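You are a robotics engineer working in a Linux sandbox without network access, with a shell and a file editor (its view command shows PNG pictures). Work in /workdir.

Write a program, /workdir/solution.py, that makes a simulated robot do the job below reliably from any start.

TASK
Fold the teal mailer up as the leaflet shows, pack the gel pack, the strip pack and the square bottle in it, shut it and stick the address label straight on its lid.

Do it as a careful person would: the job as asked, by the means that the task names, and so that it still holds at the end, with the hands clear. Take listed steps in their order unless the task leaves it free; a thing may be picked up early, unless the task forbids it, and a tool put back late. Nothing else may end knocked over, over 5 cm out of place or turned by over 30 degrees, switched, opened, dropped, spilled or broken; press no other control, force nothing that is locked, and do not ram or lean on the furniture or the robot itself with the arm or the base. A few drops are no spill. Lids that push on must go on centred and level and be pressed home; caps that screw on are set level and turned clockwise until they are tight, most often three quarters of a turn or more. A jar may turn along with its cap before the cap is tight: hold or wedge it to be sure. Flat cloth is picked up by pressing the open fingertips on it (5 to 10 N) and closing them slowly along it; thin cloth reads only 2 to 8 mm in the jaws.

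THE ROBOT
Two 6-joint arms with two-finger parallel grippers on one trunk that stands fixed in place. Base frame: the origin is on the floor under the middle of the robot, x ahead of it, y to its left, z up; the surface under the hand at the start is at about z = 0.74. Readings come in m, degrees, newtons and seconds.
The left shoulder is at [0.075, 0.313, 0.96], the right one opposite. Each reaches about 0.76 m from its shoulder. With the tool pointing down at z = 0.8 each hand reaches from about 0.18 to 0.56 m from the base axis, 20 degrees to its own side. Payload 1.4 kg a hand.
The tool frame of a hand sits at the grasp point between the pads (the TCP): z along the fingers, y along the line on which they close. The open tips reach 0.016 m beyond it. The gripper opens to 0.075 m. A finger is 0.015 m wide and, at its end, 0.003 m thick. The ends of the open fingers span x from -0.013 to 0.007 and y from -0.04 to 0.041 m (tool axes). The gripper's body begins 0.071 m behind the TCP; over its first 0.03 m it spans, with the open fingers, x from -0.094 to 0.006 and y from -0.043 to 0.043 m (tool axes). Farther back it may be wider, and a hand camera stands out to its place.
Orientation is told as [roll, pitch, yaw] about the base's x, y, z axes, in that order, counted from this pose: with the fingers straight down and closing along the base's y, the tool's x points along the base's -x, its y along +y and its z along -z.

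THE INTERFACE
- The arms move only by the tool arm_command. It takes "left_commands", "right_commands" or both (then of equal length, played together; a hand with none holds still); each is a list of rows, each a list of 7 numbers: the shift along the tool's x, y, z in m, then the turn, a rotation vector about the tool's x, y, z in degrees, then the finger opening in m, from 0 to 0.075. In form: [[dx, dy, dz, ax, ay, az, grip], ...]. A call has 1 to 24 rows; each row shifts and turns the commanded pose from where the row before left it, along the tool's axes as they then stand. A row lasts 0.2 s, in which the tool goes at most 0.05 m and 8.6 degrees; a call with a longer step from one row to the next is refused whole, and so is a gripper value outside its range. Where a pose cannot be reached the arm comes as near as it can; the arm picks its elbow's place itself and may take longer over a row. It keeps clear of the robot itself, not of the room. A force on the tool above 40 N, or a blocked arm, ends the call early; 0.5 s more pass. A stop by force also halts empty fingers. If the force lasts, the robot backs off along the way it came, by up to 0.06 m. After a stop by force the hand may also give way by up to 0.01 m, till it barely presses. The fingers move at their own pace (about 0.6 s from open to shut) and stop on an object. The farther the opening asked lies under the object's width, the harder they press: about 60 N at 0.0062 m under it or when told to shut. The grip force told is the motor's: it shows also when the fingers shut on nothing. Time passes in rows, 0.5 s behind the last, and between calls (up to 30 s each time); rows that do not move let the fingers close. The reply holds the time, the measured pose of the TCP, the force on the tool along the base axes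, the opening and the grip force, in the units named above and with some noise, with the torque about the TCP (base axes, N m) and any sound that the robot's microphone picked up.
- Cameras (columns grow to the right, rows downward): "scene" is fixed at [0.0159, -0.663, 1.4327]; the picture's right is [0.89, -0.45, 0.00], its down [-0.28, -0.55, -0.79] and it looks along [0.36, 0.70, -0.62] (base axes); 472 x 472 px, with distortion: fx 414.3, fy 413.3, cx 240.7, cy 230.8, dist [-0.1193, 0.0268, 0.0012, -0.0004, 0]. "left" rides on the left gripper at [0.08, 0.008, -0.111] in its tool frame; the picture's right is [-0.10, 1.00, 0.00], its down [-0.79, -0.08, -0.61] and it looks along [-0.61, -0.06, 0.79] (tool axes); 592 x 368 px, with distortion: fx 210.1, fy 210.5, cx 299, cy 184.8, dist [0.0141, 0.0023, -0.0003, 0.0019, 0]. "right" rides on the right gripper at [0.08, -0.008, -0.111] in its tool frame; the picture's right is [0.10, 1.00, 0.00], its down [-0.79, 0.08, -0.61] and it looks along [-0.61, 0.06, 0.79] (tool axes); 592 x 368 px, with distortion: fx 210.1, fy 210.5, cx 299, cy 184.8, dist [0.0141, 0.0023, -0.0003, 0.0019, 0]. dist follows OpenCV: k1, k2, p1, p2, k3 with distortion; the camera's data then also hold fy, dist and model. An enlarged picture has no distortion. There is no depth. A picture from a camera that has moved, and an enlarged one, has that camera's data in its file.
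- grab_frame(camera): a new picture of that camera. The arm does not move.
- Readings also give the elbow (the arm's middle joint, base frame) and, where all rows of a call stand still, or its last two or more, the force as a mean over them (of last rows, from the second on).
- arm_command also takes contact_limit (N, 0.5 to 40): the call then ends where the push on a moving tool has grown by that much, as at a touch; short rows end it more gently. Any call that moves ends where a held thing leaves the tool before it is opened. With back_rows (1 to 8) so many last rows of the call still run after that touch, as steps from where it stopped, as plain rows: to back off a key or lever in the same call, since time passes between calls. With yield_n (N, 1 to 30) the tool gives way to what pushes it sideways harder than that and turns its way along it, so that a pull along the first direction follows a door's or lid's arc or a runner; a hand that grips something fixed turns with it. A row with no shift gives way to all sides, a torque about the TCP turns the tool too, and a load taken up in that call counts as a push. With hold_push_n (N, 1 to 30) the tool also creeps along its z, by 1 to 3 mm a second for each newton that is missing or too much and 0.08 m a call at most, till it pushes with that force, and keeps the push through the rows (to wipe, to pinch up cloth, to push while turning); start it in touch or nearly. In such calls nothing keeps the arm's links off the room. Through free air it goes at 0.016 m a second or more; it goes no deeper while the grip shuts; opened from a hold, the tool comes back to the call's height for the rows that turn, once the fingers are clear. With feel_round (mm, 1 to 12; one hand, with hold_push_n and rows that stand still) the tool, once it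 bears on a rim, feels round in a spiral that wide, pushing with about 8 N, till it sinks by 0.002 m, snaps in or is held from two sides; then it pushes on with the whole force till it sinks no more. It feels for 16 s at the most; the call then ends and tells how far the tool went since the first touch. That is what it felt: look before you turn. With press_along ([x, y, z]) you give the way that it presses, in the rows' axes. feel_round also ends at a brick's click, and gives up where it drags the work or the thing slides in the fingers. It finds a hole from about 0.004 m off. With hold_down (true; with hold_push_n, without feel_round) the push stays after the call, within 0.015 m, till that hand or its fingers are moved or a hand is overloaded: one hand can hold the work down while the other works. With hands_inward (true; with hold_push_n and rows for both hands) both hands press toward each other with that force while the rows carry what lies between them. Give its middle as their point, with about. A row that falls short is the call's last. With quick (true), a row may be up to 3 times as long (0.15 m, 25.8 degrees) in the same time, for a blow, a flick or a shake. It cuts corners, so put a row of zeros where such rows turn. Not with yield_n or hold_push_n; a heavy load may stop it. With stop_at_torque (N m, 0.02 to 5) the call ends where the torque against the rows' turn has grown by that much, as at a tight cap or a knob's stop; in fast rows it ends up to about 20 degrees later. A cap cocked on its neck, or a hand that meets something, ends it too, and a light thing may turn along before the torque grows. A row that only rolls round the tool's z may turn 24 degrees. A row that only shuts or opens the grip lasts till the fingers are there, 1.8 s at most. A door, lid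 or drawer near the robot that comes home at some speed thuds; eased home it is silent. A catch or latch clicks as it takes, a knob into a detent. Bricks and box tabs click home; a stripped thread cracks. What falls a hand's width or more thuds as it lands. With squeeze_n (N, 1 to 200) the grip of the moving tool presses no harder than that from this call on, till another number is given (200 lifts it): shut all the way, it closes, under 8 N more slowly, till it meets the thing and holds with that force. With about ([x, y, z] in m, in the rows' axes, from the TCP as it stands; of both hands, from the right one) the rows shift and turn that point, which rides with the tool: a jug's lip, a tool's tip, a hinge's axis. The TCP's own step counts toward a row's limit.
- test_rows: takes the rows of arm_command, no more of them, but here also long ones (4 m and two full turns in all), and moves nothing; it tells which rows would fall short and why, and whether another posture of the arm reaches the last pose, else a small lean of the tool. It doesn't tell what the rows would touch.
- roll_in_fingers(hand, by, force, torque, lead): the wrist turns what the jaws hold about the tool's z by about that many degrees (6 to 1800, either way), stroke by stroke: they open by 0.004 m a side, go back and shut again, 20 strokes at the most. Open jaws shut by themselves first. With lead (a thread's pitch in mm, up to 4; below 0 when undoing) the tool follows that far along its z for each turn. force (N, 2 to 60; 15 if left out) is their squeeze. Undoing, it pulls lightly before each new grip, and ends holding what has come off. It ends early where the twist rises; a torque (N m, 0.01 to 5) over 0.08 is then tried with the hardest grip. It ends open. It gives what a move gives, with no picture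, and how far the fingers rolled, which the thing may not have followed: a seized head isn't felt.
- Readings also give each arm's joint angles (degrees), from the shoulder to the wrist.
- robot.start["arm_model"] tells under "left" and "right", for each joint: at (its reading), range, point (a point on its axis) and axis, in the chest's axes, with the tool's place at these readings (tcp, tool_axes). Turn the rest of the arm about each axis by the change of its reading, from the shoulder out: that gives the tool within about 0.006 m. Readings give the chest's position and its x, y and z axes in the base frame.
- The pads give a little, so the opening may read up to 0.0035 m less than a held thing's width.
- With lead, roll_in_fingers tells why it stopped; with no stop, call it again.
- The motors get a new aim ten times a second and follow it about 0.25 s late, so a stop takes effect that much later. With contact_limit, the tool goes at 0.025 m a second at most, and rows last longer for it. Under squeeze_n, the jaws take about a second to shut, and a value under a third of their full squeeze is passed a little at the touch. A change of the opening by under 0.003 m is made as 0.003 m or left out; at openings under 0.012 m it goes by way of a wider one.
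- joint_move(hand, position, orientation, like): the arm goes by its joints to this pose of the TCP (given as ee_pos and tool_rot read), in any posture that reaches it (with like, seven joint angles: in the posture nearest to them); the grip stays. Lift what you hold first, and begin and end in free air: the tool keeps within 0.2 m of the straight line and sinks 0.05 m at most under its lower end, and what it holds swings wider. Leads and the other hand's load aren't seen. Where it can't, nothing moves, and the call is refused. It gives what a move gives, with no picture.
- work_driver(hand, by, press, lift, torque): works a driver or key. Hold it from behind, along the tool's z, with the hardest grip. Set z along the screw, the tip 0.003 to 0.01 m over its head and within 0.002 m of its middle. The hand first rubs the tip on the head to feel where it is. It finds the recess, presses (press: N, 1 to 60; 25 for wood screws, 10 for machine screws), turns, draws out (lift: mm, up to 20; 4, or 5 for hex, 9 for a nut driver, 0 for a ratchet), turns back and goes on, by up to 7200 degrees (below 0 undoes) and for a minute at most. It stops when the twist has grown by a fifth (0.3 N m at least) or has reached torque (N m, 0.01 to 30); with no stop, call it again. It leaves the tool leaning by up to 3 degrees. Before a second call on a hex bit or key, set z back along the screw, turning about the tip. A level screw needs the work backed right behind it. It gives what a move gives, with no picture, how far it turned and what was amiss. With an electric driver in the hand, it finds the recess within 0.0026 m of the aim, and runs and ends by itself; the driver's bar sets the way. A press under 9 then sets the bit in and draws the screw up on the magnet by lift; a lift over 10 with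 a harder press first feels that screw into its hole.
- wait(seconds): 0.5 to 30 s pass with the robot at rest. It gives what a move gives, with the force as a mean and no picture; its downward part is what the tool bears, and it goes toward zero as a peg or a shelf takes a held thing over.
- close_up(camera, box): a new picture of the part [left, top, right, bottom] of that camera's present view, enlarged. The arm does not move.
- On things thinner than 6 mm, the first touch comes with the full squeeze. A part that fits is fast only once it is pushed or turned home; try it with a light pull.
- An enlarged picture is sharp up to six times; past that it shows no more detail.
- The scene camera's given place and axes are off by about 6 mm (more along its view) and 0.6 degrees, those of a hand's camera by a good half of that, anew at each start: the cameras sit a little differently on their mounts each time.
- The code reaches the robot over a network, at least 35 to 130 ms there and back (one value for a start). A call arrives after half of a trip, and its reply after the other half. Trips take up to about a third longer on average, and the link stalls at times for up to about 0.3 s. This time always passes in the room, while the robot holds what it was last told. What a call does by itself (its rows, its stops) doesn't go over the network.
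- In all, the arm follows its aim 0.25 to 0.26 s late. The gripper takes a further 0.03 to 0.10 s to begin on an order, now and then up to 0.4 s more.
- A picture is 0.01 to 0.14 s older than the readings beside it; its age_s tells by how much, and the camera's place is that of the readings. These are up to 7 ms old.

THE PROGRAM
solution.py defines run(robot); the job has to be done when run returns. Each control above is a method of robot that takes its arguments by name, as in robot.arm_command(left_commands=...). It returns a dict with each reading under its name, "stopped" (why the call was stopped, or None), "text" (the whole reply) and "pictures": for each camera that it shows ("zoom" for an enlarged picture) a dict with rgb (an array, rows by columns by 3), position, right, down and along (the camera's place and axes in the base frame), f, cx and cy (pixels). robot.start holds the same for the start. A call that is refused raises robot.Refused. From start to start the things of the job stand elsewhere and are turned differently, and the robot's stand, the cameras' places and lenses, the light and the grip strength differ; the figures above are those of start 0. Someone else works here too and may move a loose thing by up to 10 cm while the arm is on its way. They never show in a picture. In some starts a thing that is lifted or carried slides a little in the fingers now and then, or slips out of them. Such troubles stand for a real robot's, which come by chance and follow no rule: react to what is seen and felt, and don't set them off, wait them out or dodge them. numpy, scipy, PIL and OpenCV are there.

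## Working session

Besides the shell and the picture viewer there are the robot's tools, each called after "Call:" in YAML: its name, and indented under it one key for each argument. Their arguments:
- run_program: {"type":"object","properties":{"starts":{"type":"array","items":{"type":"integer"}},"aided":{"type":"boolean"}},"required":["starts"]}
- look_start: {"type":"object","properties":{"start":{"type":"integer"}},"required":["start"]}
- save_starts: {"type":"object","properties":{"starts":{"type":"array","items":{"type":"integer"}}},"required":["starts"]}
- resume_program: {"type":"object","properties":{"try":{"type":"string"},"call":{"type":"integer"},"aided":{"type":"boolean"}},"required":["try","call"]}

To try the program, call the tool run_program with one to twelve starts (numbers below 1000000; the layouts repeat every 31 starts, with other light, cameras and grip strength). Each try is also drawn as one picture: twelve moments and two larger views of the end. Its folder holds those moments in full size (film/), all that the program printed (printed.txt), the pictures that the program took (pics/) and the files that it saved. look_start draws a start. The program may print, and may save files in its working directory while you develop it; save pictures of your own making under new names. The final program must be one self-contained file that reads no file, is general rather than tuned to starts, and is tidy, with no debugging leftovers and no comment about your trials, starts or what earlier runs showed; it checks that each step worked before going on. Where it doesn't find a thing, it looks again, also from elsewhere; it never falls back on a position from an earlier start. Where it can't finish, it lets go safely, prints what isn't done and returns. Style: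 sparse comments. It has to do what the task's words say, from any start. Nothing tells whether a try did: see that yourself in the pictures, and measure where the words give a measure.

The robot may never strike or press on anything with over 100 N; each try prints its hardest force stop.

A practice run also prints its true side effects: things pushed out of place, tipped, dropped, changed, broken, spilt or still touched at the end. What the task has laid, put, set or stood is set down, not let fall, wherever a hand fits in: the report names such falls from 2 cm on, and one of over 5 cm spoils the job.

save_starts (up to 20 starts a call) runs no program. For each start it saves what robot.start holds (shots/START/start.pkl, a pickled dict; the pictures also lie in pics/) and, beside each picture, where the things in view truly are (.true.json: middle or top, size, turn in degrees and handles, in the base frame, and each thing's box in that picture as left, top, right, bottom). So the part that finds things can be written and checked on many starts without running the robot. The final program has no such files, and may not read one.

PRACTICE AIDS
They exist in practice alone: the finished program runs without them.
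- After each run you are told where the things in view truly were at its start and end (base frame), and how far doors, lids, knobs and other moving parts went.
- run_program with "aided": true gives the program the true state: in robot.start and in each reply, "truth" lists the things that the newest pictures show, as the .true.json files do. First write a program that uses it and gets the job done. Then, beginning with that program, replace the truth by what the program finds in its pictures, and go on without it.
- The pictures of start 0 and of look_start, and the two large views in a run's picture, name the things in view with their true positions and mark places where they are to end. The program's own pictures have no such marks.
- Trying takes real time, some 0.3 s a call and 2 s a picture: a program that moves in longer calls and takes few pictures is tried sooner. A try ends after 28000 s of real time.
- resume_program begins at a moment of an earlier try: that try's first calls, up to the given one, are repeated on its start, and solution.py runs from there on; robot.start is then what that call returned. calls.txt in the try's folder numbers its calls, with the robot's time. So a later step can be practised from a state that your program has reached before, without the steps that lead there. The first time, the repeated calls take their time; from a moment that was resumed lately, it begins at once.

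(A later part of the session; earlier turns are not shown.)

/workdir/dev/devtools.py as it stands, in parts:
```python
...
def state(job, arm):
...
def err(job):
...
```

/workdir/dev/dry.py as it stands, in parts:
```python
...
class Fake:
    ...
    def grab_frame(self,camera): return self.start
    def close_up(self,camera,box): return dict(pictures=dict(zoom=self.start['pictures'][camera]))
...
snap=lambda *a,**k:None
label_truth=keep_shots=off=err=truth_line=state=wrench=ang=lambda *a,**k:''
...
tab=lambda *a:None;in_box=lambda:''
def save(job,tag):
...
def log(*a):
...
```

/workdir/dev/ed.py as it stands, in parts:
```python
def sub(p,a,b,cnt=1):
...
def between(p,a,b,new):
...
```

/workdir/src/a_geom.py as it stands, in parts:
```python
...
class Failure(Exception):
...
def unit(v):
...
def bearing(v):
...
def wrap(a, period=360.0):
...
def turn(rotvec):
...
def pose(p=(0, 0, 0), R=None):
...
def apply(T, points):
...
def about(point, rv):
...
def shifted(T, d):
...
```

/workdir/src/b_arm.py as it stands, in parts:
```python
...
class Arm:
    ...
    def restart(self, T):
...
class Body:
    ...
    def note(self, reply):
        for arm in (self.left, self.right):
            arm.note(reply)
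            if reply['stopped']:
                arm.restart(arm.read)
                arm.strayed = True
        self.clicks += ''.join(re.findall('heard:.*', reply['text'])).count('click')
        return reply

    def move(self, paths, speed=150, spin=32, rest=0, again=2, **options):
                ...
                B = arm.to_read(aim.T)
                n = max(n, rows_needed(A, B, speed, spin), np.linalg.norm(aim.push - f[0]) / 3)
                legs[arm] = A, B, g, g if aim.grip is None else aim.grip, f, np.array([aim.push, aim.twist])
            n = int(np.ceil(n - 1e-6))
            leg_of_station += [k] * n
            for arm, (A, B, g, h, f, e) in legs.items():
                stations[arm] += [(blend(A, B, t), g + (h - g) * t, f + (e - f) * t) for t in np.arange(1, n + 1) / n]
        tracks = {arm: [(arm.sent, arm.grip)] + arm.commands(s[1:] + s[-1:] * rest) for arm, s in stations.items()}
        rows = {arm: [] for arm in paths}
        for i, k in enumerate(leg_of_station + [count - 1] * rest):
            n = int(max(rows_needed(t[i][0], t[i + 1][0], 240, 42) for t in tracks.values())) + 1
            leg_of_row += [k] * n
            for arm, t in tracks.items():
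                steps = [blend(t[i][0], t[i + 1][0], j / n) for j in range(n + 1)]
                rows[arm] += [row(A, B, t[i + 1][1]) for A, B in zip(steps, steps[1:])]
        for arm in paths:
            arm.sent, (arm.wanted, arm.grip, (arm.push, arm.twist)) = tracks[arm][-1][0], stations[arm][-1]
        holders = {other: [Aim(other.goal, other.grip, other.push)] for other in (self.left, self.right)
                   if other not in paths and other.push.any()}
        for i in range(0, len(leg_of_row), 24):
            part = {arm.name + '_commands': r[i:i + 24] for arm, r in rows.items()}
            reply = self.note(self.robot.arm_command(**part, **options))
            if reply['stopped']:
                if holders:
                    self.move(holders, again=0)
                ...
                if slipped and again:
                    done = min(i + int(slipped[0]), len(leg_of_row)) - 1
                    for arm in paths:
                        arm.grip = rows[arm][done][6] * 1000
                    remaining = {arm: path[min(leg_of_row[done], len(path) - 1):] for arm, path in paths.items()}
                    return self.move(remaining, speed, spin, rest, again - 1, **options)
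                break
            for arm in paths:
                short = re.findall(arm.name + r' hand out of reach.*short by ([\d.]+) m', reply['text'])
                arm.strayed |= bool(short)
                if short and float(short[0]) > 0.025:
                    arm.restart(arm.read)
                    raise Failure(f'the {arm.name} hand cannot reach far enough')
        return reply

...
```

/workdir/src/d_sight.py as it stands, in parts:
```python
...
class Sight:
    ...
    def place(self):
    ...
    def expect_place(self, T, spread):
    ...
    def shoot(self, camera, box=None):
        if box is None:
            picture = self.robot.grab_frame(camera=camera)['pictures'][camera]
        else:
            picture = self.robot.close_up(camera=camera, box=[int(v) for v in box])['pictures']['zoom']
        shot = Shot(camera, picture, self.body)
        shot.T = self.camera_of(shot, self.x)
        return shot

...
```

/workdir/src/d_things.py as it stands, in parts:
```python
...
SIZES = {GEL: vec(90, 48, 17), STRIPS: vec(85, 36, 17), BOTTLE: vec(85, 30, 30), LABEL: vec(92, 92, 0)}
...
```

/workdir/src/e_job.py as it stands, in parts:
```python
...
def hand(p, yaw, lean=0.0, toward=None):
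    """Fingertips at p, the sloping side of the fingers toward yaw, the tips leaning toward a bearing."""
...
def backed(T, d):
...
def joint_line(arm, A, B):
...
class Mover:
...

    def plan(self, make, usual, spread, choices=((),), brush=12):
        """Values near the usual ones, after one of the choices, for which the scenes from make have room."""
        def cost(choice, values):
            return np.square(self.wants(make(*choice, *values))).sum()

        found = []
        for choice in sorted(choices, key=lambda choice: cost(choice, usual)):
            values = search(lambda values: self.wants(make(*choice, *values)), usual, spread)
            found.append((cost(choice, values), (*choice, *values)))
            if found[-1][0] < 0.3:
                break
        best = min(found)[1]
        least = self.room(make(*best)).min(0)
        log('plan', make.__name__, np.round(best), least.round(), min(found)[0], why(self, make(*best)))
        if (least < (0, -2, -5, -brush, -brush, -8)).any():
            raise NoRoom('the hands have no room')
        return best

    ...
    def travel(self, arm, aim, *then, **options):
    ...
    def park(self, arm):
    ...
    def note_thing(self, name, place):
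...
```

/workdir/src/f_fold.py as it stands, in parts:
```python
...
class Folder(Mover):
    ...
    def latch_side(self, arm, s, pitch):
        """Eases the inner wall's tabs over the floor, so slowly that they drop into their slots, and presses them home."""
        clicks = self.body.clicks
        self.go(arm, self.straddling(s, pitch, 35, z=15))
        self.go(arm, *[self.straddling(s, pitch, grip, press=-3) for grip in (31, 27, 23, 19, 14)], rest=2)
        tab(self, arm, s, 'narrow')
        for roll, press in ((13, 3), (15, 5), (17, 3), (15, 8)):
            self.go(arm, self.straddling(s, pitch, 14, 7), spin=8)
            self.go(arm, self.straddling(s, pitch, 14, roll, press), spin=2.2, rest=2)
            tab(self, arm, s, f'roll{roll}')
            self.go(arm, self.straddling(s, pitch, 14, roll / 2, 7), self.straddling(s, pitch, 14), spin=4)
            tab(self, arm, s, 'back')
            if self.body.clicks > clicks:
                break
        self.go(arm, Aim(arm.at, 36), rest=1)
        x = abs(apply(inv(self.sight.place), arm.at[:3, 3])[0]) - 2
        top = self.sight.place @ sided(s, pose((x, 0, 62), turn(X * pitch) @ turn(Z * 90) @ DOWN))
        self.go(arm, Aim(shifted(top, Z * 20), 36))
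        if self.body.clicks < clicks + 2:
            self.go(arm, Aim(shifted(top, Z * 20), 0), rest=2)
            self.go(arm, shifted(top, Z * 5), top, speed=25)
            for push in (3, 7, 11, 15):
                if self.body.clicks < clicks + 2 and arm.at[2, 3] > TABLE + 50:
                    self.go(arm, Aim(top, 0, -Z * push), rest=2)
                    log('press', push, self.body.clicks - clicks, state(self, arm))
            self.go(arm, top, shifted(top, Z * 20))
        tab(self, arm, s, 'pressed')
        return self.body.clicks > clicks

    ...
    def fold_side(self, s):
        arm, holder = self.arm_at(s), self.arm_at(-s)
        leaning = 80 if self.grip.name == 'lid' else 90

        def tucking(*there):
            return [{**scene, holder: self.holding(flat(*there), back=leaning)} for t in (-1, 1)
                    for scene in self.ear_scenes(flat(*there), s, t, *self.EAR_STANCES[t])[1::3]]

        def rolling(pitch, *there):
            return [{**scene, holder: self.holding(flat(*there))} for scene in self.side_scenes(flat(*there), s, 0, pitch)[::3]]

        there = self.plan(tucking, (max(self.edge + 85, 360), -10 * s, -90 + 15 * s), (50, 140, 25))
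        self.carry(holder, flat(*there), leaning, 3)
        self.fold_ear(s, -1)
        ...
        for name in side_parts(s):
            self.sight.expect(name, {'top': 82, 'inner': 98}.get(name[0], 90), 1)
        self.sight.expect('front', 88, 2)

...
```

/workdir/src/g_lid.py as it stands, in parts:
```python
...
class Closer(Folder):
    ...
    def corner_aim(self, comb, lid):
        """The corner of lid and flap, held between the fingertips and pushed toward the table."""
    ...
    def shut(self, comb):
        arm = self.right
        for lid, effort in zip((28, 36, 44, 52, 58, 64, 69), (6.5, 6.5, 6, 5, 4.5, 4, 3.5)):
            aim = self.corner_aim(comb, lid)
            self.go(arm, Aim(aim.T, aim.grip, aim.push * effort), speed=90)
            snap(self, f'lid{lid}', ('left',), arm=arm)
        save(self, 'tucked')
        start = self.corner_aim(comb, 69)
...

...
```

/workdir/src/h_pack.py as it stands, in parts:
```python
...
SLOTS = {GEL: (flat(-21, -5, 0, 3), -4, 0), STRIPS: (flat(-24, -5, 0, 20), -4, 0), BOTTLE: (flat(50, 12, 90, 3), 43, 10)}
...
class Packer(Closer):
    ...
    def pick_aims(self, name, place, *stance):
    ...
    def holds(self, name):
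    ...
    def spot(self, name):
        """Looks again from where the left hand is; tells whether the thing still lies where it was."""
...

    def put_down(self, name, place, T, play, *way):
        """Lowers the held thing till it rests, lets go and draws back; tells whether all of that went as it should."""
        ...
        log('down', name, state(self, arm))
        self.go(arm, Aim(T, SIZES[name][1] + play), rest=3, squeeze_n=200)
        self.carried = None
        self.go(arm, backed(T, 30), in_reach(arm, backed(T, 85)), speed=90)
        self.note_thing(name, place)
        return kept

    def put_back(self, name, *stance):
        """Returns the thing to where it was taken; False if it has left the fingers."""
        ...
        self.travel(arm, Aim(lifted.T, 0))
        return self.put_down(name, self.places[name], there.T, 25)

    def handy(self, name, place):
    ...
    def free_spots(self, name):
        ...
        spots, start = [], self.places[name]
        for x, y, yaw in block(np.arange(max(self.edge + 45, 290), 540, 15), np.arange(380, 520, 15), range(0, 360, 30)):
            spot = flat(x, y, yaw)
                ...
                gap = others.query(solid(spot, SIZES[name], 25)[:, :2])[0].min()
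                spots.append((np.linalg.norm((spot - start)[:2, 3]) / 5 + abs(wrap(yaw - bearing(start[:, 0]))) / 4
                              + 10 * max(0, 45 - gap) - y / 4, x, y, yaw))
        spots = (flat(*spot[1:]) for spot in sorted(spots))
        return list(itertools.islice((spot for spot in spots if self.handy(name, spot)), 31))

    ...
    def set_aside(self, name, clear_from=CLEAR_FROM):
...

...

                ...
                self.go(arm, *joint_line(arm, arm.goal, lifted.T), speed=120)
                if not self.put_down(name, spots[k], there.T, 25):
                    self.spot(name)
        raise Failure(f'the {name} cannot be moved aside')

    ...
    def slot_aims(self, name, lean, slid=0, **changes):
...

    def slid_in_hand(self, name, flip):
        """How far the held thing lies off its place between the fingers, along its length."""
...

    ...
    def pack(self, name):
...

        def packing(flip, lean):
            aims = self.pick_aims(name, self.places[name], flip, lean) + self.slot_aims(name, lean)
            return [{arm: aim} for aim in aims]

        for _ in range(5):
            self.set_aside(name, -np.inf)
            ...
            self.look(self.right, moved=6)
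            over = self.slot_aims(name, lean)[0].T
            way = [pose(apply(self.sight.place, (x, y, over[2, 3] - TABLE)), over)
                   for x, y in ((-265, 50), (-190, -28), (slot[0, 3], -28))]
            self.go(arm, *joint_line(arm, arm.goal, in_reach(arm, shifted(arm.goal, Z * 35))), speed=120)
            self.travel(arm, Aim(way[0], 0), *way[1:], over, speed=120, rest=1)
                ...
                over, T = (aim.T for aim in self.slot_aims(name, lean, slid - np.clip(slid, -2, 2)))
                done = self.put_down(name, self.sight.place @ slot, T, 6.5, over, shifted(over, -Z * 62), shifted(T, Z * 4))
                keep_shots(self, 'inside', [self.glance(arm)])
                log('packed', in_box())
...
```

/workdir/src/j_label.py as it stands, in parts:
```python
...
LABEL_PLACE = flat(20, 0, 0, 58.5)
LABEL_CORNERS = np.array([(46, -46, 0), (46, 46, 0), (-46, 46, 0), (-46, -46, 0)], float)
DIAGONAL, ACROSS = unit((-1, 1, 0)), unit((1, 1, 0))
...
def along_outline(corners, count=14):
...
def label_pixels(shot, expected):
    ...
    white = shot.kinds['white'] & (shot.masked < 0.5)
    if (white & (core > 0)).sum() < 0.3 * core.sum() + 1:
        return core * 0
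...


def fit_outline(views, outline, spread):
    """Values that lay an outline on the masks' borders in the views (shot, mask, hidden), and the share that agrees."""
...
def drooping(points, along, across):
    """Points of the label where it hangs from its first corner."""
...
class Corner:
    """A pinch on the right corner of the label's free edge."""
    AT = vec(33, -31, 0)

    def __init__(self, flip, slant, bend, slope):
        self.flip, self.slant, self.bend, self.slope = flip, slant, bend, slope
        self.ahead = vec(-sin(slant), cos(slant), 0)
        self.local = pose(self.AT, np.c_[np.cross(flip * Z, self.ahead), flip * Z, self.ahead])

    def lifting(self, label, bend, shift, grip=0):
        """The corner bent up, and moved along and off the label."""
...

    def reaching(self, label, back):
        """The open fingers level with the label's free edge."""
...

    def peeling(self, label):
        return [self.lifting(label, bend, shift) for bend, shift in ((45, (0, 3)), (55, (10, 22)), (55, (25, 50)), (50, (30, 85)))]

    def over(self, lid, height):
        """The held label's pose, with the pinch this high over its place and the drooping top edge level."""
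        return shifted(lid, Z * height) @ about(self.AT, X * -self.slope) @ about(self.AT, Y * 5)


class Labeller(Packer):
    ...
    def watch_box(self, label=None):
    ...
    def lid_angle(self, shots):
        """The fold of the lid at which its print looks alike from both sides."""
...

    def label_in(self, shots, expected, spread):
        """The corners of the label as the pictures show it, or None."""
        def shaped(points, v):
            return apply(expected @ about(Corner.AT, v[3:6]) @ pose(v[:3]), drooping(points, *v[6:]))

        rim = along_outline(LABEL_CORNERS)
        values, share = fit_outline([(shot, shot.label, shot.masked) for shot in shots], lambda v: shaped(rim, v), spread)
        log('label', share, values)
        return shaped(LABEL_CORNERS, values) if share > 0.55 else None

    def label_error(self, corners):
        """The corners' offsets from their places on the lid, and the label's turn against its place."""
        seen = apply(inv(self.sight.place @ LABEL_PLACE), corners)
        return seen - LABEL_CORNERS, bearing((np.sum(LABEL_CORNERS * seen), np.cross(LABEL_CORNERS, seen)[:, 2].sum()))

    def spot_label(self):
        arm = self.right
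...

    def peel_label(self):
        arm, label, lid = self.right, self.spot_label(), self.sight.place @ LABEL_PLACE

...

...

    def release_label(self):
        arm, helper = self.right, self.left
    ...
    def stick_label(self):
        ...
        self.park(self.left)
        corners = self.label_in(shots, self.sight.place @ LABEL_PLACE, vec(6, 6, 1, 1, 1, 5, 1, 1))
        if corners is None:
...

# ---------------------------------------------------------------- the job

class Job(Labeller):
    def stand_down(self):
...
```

```bash
cd /workdir; cat dev/ed.py; cat > /tmp/p.py <<'E'
exec(open('/workdir/dev/ed.py').read())
T='/workdir/src/d_things.py'; H='/workdir/src/h_pack.py'; J='/workdir/src/j_label.py'
# clicks in every reply
sub(B,"""        self.clicks += ''.join(re.findall('heard:.*', reply['text'])).count('click')
        return reply
""","""        return self.hear(reply)

    def hear(self, reply):
        self.clicks += str(reply.get('heard')).count('click')
        return reply
""")
sub(D,"self.robot.grab_frame(camera=camera)['pictures'][camera]","self.body.hear(self.robot.grab_frame(camera=camera))['pictures'][camera]")
sub(D,"self.robot.close_up(camera=camera, box=[int(v) for v in box])['pictures']['zoom']","self.body.hear(self.robot.close_up(camera=camera, box=[int(v) for v in box]))['pictures']['zoom']")
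# a call that falls short
sub(B,"""        rows = {arm: [] for arm in paths}
""","""        rows, due = {arm: [] for arm in paths}, {arm: [] for arm in paths}
""")
sub(B,"""                rows[arm] += [row(A, B, t[i + 1][1]) for A, B in zip(steps, steps[1:])]
""","""                rows[arm] += [row(A, B, t[i + 1][1]) for A, B in zip(steps, steps[1:])]
                due[arm] += [stations[arm][:i + 2][-1][0]] * n
""")
between(B,"""                short = re.findall(arm.name""","""                    arm.restart(arm.read)
                    raise""","""                short = arm.name + ' hand out of reach' in reply['text']
                arm.strayed |= short
                if short and np.linalg.norm((due[arm][:i + 24][-1] - arm.read)[:3, 3]) > 30:
""")
# always press the side walls home
between(F,"""        self.go(arm, Aim(shifted(top, Z * 20), 36))""","""        tab(self, arm, s, 'pressed')""","""        self.go(arm, Aim(shifted(top, Z * 20), 36), Aim(shifted(top, Z * 20), 0), rest=3)
        self.go(arm, shifted(top, Z * 5), top, speed=25)
        for push in (5, 10, 15):
            if arm.at[2, 3] > TABLE + 50:
                self.go(arm, Aim(top, 0, -Z * push), rest=2)
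        self.go(arm, top, shifted(top, Z * 20))
""")
sub(F,"{'top': 82, 'inner': 98}.get(name[0], 90), 1)","90, 1)")
# the lid is lowered with as much push as it needs
between(G,"""        for lid, effort in zip((28""","""            snap(self, f'lid{lid}'""","""        effort = 5
        for lid in (25, 31, 38, 45, 51, 56, 60, 64, 69):
            aim = self.corner_aim(comb, lid)
            self.go(arm, Aim(aim.T, aim.grip, aim.push * effort), speed=90)
            way = unit(self.way((0, -cos(lid), -sin(lid))) + aim.push)
            effort = np.clip(effort + 0.25 * (aim.T - arm.at)[:3, 3] @ way, 2, 7.5 - lid / 25)
""")
sub(G,"            snap(self, f'lid{lid}', ('left',), arm=arm)\n","            snap(self, f'lid{lid}', ('left',), arm=arm); log('effort', effort)\n")
# packing
between(H,"""    def put_down(self""","""        self.go(arm, Aim(T, SIZES[name][1] + play)""","""    def lower(self, name, T, *way):
        \"\"\"Lowers the held thing till it rests; tells whether it has got down to its place.\"\"\"
        arm = self.left
        self.go(arm, *(way or [shifted(T, Z * 10)]), speed=70, rest=1)
        if not self.holds(name):
            return False
        self.go(arm, Aim(T, 0, -Z * 1.5), speed=25, rest=1)
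        log('down', name, state(self, arm))
        return arm.at[2, 3] < T[2, 3] + 9

    def release(self, name, place, T, play):
        arm = self.left
""")
sub(H,"""        self.note_thing(name, place)
        return kept
""","""        self.note_thing(name, place)
""")
sub(H,"""        return self.put_down(name, self.places[name], there.T, 25)
""","""        rests = self.lower(name, there.T)
        self.release(name, self.places[name], there.T, 25)
        return rests
""")
sub(H,"""                if not self.put_down(name, spots[k], there.T, 25):
                    self.spot(name)
""","""                if self.lower(name, there.T):
                    self.release(name, spots[k], there.T, 25)
                    continue
                self.go(arm, lifted.T)
                if not self.put_back(name, *stance):
                    self.spot(name)
""")
sub(H,"np.arange(380, 520, 15)","np.arange(380, 560, 15)")
sub(H,"""                spots.append((np.linalg.norm((spot - start)[:2, 3]) / 5 + abs(wrap(yaw - bearing(start[:, 0]))) / 4
                              + 10 * max(0, 45 - gap) - y / 4, x, y, yaw))
""","""                cost = np.linalg.norm((spot - start)[:2, 3]) / 5 + abs(wrap(yaw - bearing(start[:, 0]))) / 4
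                spots += [(cost + 10 * max(0, 45 - gap) - min(y, 505) / 4, x, y, yaw)] * int(gap > 14)
""")
between(H,"""    def slid_in_hand""","""    def slid_in_hand""","""    def way_in(self, name, lean):
        \"\"\"Round the left wing and in over the wall, with less lean, which keeps the camera off the trunk.\"\"\"
        T, slot = self.slot_aims(name, 0.7 * lean)[0].T, SLOTS[name][0]
        z = T[2, 3] - TABLE + abs(lean) / 3
        return [pose(apply(self.sight.place, (x, y, z)), T) for x, y in ((-265, 50), (-190, slot[1, 3] - 21), (-35, slot[1, 3] - 21))]

""") if 0 else None
sub(H,"    def slid_in_hand","""    def way_in(self, name, lean):
        \"\"\"Round the left wing and in over the wall, with less lean, which keeps the camera off the trunk.\"\"\"
        T, y = self.slot_aims(name, 0.7 * lean)[0].T, SLOTS[name][0][1, 3] - 22
        return [pose(apply(self.sight.place, (*point, T[2, 3] - TABLE + abs(lean) / 3)), T)
                for point in ((-265, 50), (-190, y), (-35, y))]

    def slid_in_hand""")
between(H,"""            aims = self.pick_aims(name, self.places[name], flip, lean) + self.slot_aims""","""        for _ in range(5):""","""            between = Aim(hand((380, 300, 900), 0), 0)
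            aims = self.pick_aims(name, self.places[name], flip, lean) + [between] + self.slot_aims(name, lean)
            return [{arm: aim} for aim in aims]

""")
between(H,"""            over = self.slot_aims(name, lean)[0].T
            way""","""            self.go(arm, *joint_line(arm, arm.goal, in_reach""","""            over, way = self.slot_aims(name, lean)[0].T, self.way_in(name, lean)
""")
sub(H,"""                done = self.put_down(name, self.sight.place @ slot, T, 6.5, over, shifted(over, -Z * 62), shifted(T, Z * 4))
                keep_shots""","""                done = self.lower(name, T, over, shifted(over, -Z * 62), shifted(T, Z * 4))
                if not done:
                    self.go(arm, over)
            if done:
                self.release(name, self.sight.place @ slot, T, 6.5)
                keep_shots""")
# label
between(J,"""    def peeling(self""","""    def over(self""","""    def peeling(self, label):
        return [self.lifting(label, bend, shift)
                for bend, shift in ((45, (0, 3)), (55, (10, 22)), (55, (25, 50)), (48, (30, 85)), (40, (25, 120)))]

""")
sub(J,"""    AT = vec(33, -31, 0)

    def __init__(self, flip, slant, bend, slope):
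        self.flip, self.slant, self.bend, self.slope = flip, slant, bend, slope
""","""    AT, SLOPE = vec(33, -31, 0), 27

    def __init__(self, flip, slant, bend):
        self.bend = bend
""")
sub(J,"X * -self.slope","X * -self.SLOPE")
between(J,"""    def label_in(self""","""    def label_error""","""    def label_in(self, shots, expected, spread):
        \"\"\"The label's frame and corners as the pictures show them, or None.\"\"\"
        def frame(v):
            return turned @ about(Corner.AT, v[3:6]) @ pose(v[:3])

        rim, views = along_outline(LABEL_CORNERS), [(shot, shot.label, shot.masked) for shot in shots]
        for angle in (0, -15, 15, -30, 30):
            turned = expected @ about(Corner.AT, Z * angle)
            values, share = fit_outline(views, lambda v: apply(frame(v), drooping(rim, *v[6:])), spread)
            log('label', angle, share, values)
            if share > 0.55:
                return frame(values), apply(frame(values), drooping(LABEL_CORNERS, *values[6:]))

""")
between(J,"""    def label_error""","""    def spot_label""","")
between(J,"""    def peel_label(self""","""    def release_label""","""    def nudged(self, angle):
        return self.sight.place @ about(X * -140, Z * angle)

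    def nudge(self, angle):
        \"\"\"The open fingers push the shut mailer by its front edge, away from the robot and round to the left.\"\"\"
        arm = self.left
        aims = [Aim(self.nudged(a) @ hand((15, y, z), 90), 75) for a, y, z in (
            (0, -90, 90), (0, -90, 44), *((a, -71, 44) for a in np.linspace(0, angle, 5)), (angle, -88, 44), (angle, -95, 95))]
        self.travel(arm, aims[0])
        self.go(arm, *aims[1:], speed=35)
        self.sight.expect_place(self.nudged(angle), 8)
        self.watch_box()
        log('nudged', angle, err(self))
        self.park(arm)

    def peel_label(self):
        arm, label = self.right, self.spot_label()

        def labelling(flip, slant, bend, angle=0):
            corner = Corner(flip, slant, bend)
            laid = corner.over(self.nudged(abs(angle)) @ LABEL_PLACE, self.LAID) @ corner.local
            return [{arm: aim} for aim in (corner.reaching(label, 45), corner.reaching(label, 0), *corner.peeling(label)[-3::2],
                                           Aim(shifted(laid, Z * 80), 0), Aim(laid, 0, touch=NAMES),
                                           Aim(backed(laid, 35), 12, touch=NAMES))]

        for _ in range(2):
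            angle = abs(self.plan(labelling, (5, 32, 1), (32, 12, 27), SIGNS[1], strict=False)[-1])
            if angle > 3:
                self.nudge(min(angle + 4, 27))
                label = self.spot_label()
        corner = Corner(*self.plan(labelling, (5, 32), (32, 12), SIGNS[1]))
        self.travel(arm, corner.reaching(label, 45), rest=2)
        self.go(arm, corner.reaching(label, 0), speed=60, rest=2)
        snap(self, 'reached', ('right',), arm=arm)
        self.go(arm, corner.lifting(label, corner.bend, (0, -3)), rest=3)
        self.go(arm, *corner.peeling(label), speed=30, rest=2)
        snap(self, 'peeled', ('right',), arm=arm)
        hover = corner.over(self.sight.place @ LABEL_PLACE, 75) @ corner.local
        self.go(arm, *joint_line(arm, arm.goal, shifted(hover, Z * 45)), hover, speed=100, rest=2)
        return corner

    def lay_label(self, corner):
        \"\"\"Brings the label's top edge over its place, sets it down there and lowers the rest; False if none is held.\"\"\"
        arm = self.right
        for left in range(5, -1, -1):
            held = arm.at @ inv(corner.local)
            seen = self.label_in(self.watch_box(held @ about(Corner.AT, ACROSS * -12)), held, vec(8, 8, 5, 10, 10, 10, 15, 8))
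            if seen is None:
                return False
            (frame, corners), lid = seen, self.sight.place @ LABEL_PLACE
            edge, pivot = corners[1:3].mean(0), apply(lid, Y * 46)
            level = self.way(Y) * np.degrees(unit(corners[1] - corners[2])[2])
            # Lying flat, the label will be turned as its frame is twisted about the upright.
            *_, z, w = Rotation.from_matrix(lid[:3, :3].T @ turn(level) @ frame[:3, :3]).as_quat()
            twist = level + Z * (1.2 - wrap(2 * bearing((w, z))))
            start, pinch = pose(pivot - edge) @ about(edge, twist) @ arm.at, apply(inv(frame), arm.at[:3, 3])
            log('hover', apply(inv(lid), corners).ravel(), self.sight.place[:3, :3].T @ twist, pinch, label_truth(self))
            if not left or np.linalg.norm((pivot - edge)[:2]) < 2.5 and np.linalg.norm(twist) < 1.5 and edge[2] < pivot[2] + 18:
                break
            self.go(arm, shifted(start, Z * 11), speed=40, rest=2)
        save(self, 'hover')
        self.go(arm, shifted(start, Z * 6), start, speed=15, rest=1)
        snap(self, 'touch', ('left',), arm=arm); log(label_truth(self))
        ends = [(x, np.hypot(46 - y, z), bearing((46 - y, z)))
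                for x, y, z in (apply(inv(lid), start[:3, 3]), (pinch[0] - 0.7, pinch[1] + 1, self.LAID))]
        self.go(arm, *[pose(apply(lid, (x, 46 - r * cos(a), r * sin(a))), start) for x, r, a in np.linspace(*ends, 7)],
                speed=20, rest=2)
        snap(self, 'laid', ('left',), arm=arm); log(label_truth(self))
        return True

""")
between(J,"""        corners = self.label_in(shots, self.sight.place @ LABEL_PLACE""","""

# ---------------------------------------------------------------- the job""","""        place = self.sight.place @ LABEL_PLACE
        seen = self.label_in(shots, place, vec(6, 6, 1, 1, 1, 5, 1, 1))
        if seen is None:
            raise Failure('the label is not to be seen on the lid')
        offset, skew = np.linalg.norm((inv(place) @ seen[0])[:2, 3]), bearing((inv(place) @ seen[0])[:, 0])
        log('done', (inv(place) @ seen[0])[:3, 3], skew, self.lid_angle(shots), label_truth(self))
        if abs(skew) > 4 or offset > 8:
            raise Failure(f'the label sits {offset:.0f} mm and {abs(skew):.0f} degrees off its place')
""")
sub(J,"< 0.3 * core.sum() + 1","< 0.1 * core.sum() + 1")
sub(E,"choices=((),), brush=12):","choices=((),), brush=12, strict=True):")
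sub(E,"if (least < (0,","if strict and (least < (0,")
E
python3 /tmp/p.py; cat dev/dry.py; cat dev/dryall.sh
```

```text
def sub(p,a,b,cnt=1):
    s=open(p).read(); assert a in s,(p,a); open(p,'w').write(s.replace(a,b) if cnt==0 else s.replace(a,b,cnt))
def between(p,a,b,new):
    s=open(p).read(); i=s.index(a); j=s.index(b,i) if b else len(s); open(p,'w').write(s[:i]+new+s[j:])
A,B,M,R,D,E,F=('/workdir/src/'+n+'.py' for n in 'a_geom b_arm c_model c_room d_sight e_job f_fold'.split())
G='/workdir/src/g_lid.py'
"""dry.py exp/eN.py state.pkl : runs an experiment with a perfect fake robot"""
import sys,time,traceback
exec(open('/workdir/dev/lib.py').read())
job=offline(sys.argv[2]) if sys.argv[2].endswith("pkl") else layout(int(sys.argv[2])) if sys.argv[2].isdigit() else blank(*eval(sys.argv[2]))
class Fake:
    start=job.robot.start; Refused=RuntimeError; t=0; truth={}; n=0; last=start
    def arm_command(self,**k): Fake.t+=.6+.2*len(k.get('left_commands') or k.get('right_commands')); return dict(stopped=None,text='')
    def wait(self,seconds): Fake.t+=seconds
    def joint_move(self,**k): return dict(stopped=None,text='')
    def grab_frame(self,camera): return self.start
    def close_up(self,camera,box): return dict(pictures=dict(zoom=self.start['pictures'][camera]))
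SPY=job.robot=job.body.robot=job.sight.robot=Fake()
WIDTH=[4]
Packer.spot=lambda s,n:True
Packer.holds=lambda s,n:True
Packer.slid_in_hand=lambda s,n,f:0
Labeller.box_in=lambda s,shot:(s.sight.place,1)
_la=[85,95,95]
Labeller.lid_angle=lambda s,shots:_la.pop(0)
Labeller.label_in=lambda s,shots,T,spread:apply(T,drooping(LABEL_CORNERS,12*(spread[6]>2),0))
_find=Mover.find
Mover.find=lambda s,n,shots,near=None:True
def _sort(s,shot): shot.kinds={'white':shot.card>2}; shot.masked=shot.card*0
Finder.sort_pixels=_sort
_pry=Folder.pry_front
def _p(s,*a):
    WIDTH[0]=70; _pry(s,*a); WIDTH[0]=4
Folder.pry_front=_p
def _note(self,r):
    self.clicks+=1
    for a in (self.left,self.right): a.read=a.wanted; a.width=a.grip if a.grip>8 else WIDTH[0]
    return r
Body.note=_note
Sight.fit=lambda self,*a,**k:1
Shot.overlap=lambda self,place,folds:-abs(folds["front"]-52)
_move=Body.move
def _mv(self,paths,*aa,**k):
    if '-v' in sys.argv:
        n=max(map(len,paths.values()))
        sc=[{a:(lambda m:m if isinstance(m,Aim) else Aim(m))(p[min(i,len(p)-1)]) for a,p in paths.items()} for i in range(n)]
        for s in sc:
            for a,m in s.items():
                if m.grip is None: s[a]=Aim(m.T,a.grip,m.push,m.folds)
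        print('   move',sys._getframe(1).f_back.f_lineno,[a.name for a in paths],job.room(sc).min(0).round())
    return _move(self,paths,*aa,**k)
Body.move=_mv
exec('def why'+open('/workdir/dev/devtools.py').read().split('def why')[1].split('#END')[0])
exec('def nm'+open('/workdir/dev/devtools.py').read().split('def nm')[1].split('\n')[0])
START=0;tf=lambda n:0;Mover.survey=lambda s:None
snap=lambda *a,**k:None
label_truth=keep_shots=off=err=truth_line=state=wrench=ang=lambda *a,**k:''
def true_things(job,edge): job.edge=edge
tab=lambda *a:None;in_box=lambda:''
def save(job,tag):
    d={k:('Pinch',v.name,v.flip,v.along,v.radius,v.slant) if isinstance(v,Pinch) else v for k,v in vars(job).items() if k not in ('robot','body','left','right','sight','cards','finder')}
    pickle.dump(dict(n=0,job=d,left=vars(job.left),right=vars(job.right),x=job.sight.x,P=job.sight.P,mount=job.sight.mount),open(f'/tmp/dry_{tag}.pkl','wb'))
_log=log
def log(*a):
    if a[0] not in ('follow','look','box','lid','pry','picked','down','packed','steer','pinch','clicks','front taken',''): _log(*a)
exec(open(sys.argv[1]).read())
t0=time.time()
try: experiment(job)
finally: print('robot time',round(Fake.t),'cpu',round(time.time()-t0,1))
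#!/bin/bash
# usage: dryall.sh exp threshold [layouts]
cd /workdir; e=$1; th=$2; shift; shift
export OMP_NUM_THREADS=1 OPENBLAS_NUM_THREADS=1
echo ${@:-$(seq 0 30)} | tr ' ' '\n' | xargs -P2 -I{} sh -c "python3 dev/dry.py $e {} > /tmp/dry_{}.txt 2>&1"
for k in ${@:-$(seq 0 30)}; do python3 - $k $th <<'P'
import sys,re
k,th=sys.argv[1],float(sys.argv[2]); L=open(f'/tmp/dry_{k}.txt').read().split('\n'); out=[]
for l in L:
    m=re.match(r'plan (\w+) \[(.*?)\] \[.*?\] ([\d.]+) ?(.*)',l)
    if m and float(m[3])>th: m[1]=="moving" and float(m[3])>20 or out.append(f"{m[1]}[{' '.join(m[2].replace('.','').split())}] {m[3]} {m[4]}")
    elif l.startswith('route') and float(l.split()[2])>3*th: out.append(re.sub(' +',' ',l))
    elif re.match(r'\w*(Failure|Error|Stopped)',l): out.append('!! '+l)
print(k,'|'.join(out)[:600], '' if any('!!' in o for o in out) else L[-2][11:])
P
done
```

```bash
cd /workdir; wc -l src/*.py; cat dev/dry.py; cat dev/dryall.sh; cat exp/e60.py
```

```text
    93 src/a_geom.py
   225 src/b_arm.py
    75 src/c_model.py
   122 src/c_room.py
   299 src/d_sight.py
   142 src/d_things.py
   222 src/e_job.py
   585 src/f_fold.py
   181 src/g_lid.py
   264 src/h_pack.py
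   367 src/j_label.py
  2575 total
"""dry.py exp/eN.py state.pkl : runs an experiment with a perfect fake robot"""
import sys,time,traceback
exec(open('/workdir/dev/lib.py').read())
job=offline(sys.argv[2]) if sys.argv[2].endswith("pkl") else layout(int(sys.argv[2])) if sys.argv[2].isdigit() else blank(*eval(sys.argv[2]))
class Fake:
    start=job.robot.start; Refused=RuntimeError; t=0; truth={}; n=0; last=start
    def arm_command(self,**k): Fake.t+=.6+.2*len(k.get('left_commands') or k.get('right_commands')); return dict(stopped=None,text='')
    def wait(self,seconds): Fake.t+=seconds
    def joint_move(self,**k): return dict(stopped=None,text='')
    def grab_frame(self,camera): return self.start
    def close_up(self,camera,box): return dict(pictures=dict(zoom=self.start['pictures'][camera]))
SPY=job.robot=job.body.robot=job.sight.robot=Fake()
WIDTH=[4]
Packer.spot=lambda s,n:True
Packer.holds=lambda s,n:True
Packer.slid_in_hand=lambda s,n,f:0
Labeller.box_in=lambda s,shot:(s.sight.place,1)
_la=[85,95,95]
Labeller.lid_angle=lambda s,shots:_la.pop(0)
Labeller.label_in=lambda s,shots,T,spread:apply(T,drooping(LABEL_CORNERS,12*(spread[6]>2),0))
_find=Mover.find
Mover.find=lambda s,n,shots,near=None:True
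def _sort(s,shot): shot.kinds={'white':shot.card>2}; shot.masked=shot.card*0
Finder.sort_pixels=_sort
_pry=Folder.pry_front
def _p(s,*a):
    WIDTH[0]=70; _pry(s,*a); WIDTH[0]=4
Folder.pry_front=_p
def _note(self,r):
    self.clicks+=1
    for a in (self.left,self.right): a.read=a.wanted; a.width=a.grip if a.grip>8 else WIDTH[0]
    return r
Body.note=_note
Sight.fit=lambda self,*a,**k:1
Shot.overlap=lambda self,place,folds:-abs(folds["front"]-52)
_move=Body.move
def _mv(self,paths,*aa,**k):
    if '-v' in sys.argv:
        n=max(map(len,paths.values()))
        sc=[{a:(lambda m:m if isinstance(m,Aim) else Aim(m))(p[min(i,len(p)-1)]) for a,p in paths.items()} for i in range(n)]
        for s in sc:
            for a,m in s.items():
                if m.grip is None: s[a]=Aim(m.T,a.grip,m.push,m.folds)
        print('   move',sys._getframe(1).f_back.f_lineno,[a.name for a in paths],job.room(sc).min(0).round())
    return _move(self,paths,*aa,**k)
Body.move=_mv
exec('def why'+open('/workdir/dev/devtools.py').read().split('def why')[1].split('#END')[0])
exec('def nm'+open('/workdir/dev/devtools.py').read().split('def nm')[1].split('\n')[0])
START=0;tf=lambda n:0;Mover.survey=lambda s:None
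snap=lambda *a,**k:None
label_truth=keep_shots=off=err=truth_line=state=wrench=ang=lambda *a,**k:''
def true_things(job,edge): job.edge=edge
tab=lambda *a:None;in_box=lambda:''
def save(job,tag):
    d={k:('Pinch',v.name,v.flip,v.along,v.radius,v.slant) if isinstance(v,Pinch) else v for k,v in vars(job).items() if k not in ('robot','body','left','right','sight','cards','finder')}
    pickle.dump(dict(n=0,job=d,left=vars(job.left),right=vars(job.right),x=job.sight.x,P=job.sight.P,mount=job.sight.mount),open(f'/tmp/dry_{tag}.pkl','wb'))
_log=log
def log(*a):
    if a[0] not in ('follow','look','box','lid','pry','picked','down','packed','steer','pinch','clicks','front taken',''): _log(*a)
exec(open(sys.argv[1]).read())
t0=time.time()
try: experiment(job)
finally: print('robot time',round(Fake.t),'cpu',round(time.time()-t0,1))
#!/bin/bash
# usage: dryall.sh exp threshold [layouts]
cd /workdir; e=$1; th=$2; shift; shift
export OMP_NUM_THREADS=1 OPENBLAS_NUM_THREADS=1
echo ${@:-$(seq 0 30)} | tr ' ' '\n' | xargs -P2 -I{} sh -c "python3 dev/dry.py $e {} > /tmp/dry_{}.txt 2>&1"
for k in ${@:-$(seq 0 30)}; do python3 - $k $th <<'P'
import sys,re
k,th=sys.argv[1],float(sys.argv[2]); L=open(f'/tmp/dry_{k}.txt').read().split('\n'); out=[]
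for l in L:
    m=re.match(r'plan (\w+) \[(.*?)\] \[.*?\] ([\d.]+) ?(.*)',l)
    if m and float(m[3])>th: m[1]=="moving" and float(m[3])>20 or out.append(f"{m[1]}[{' '.join(m[2].replace('.','').split())}] {m[3]} {m[4]}")
    elif l.startswith('route') and float(l.split()[2])>3*th: out.append(re.sub(' +',' ',l))
    elif re.match(r'\w*(Failure|Error|Stopped)',l): out.append('!! '+l)
print(k,'|'.join(out)[:600], '' if any('!!' in o for o in out) else L[-2][11:])
P
done
def experiment(job):
    job.work()
```

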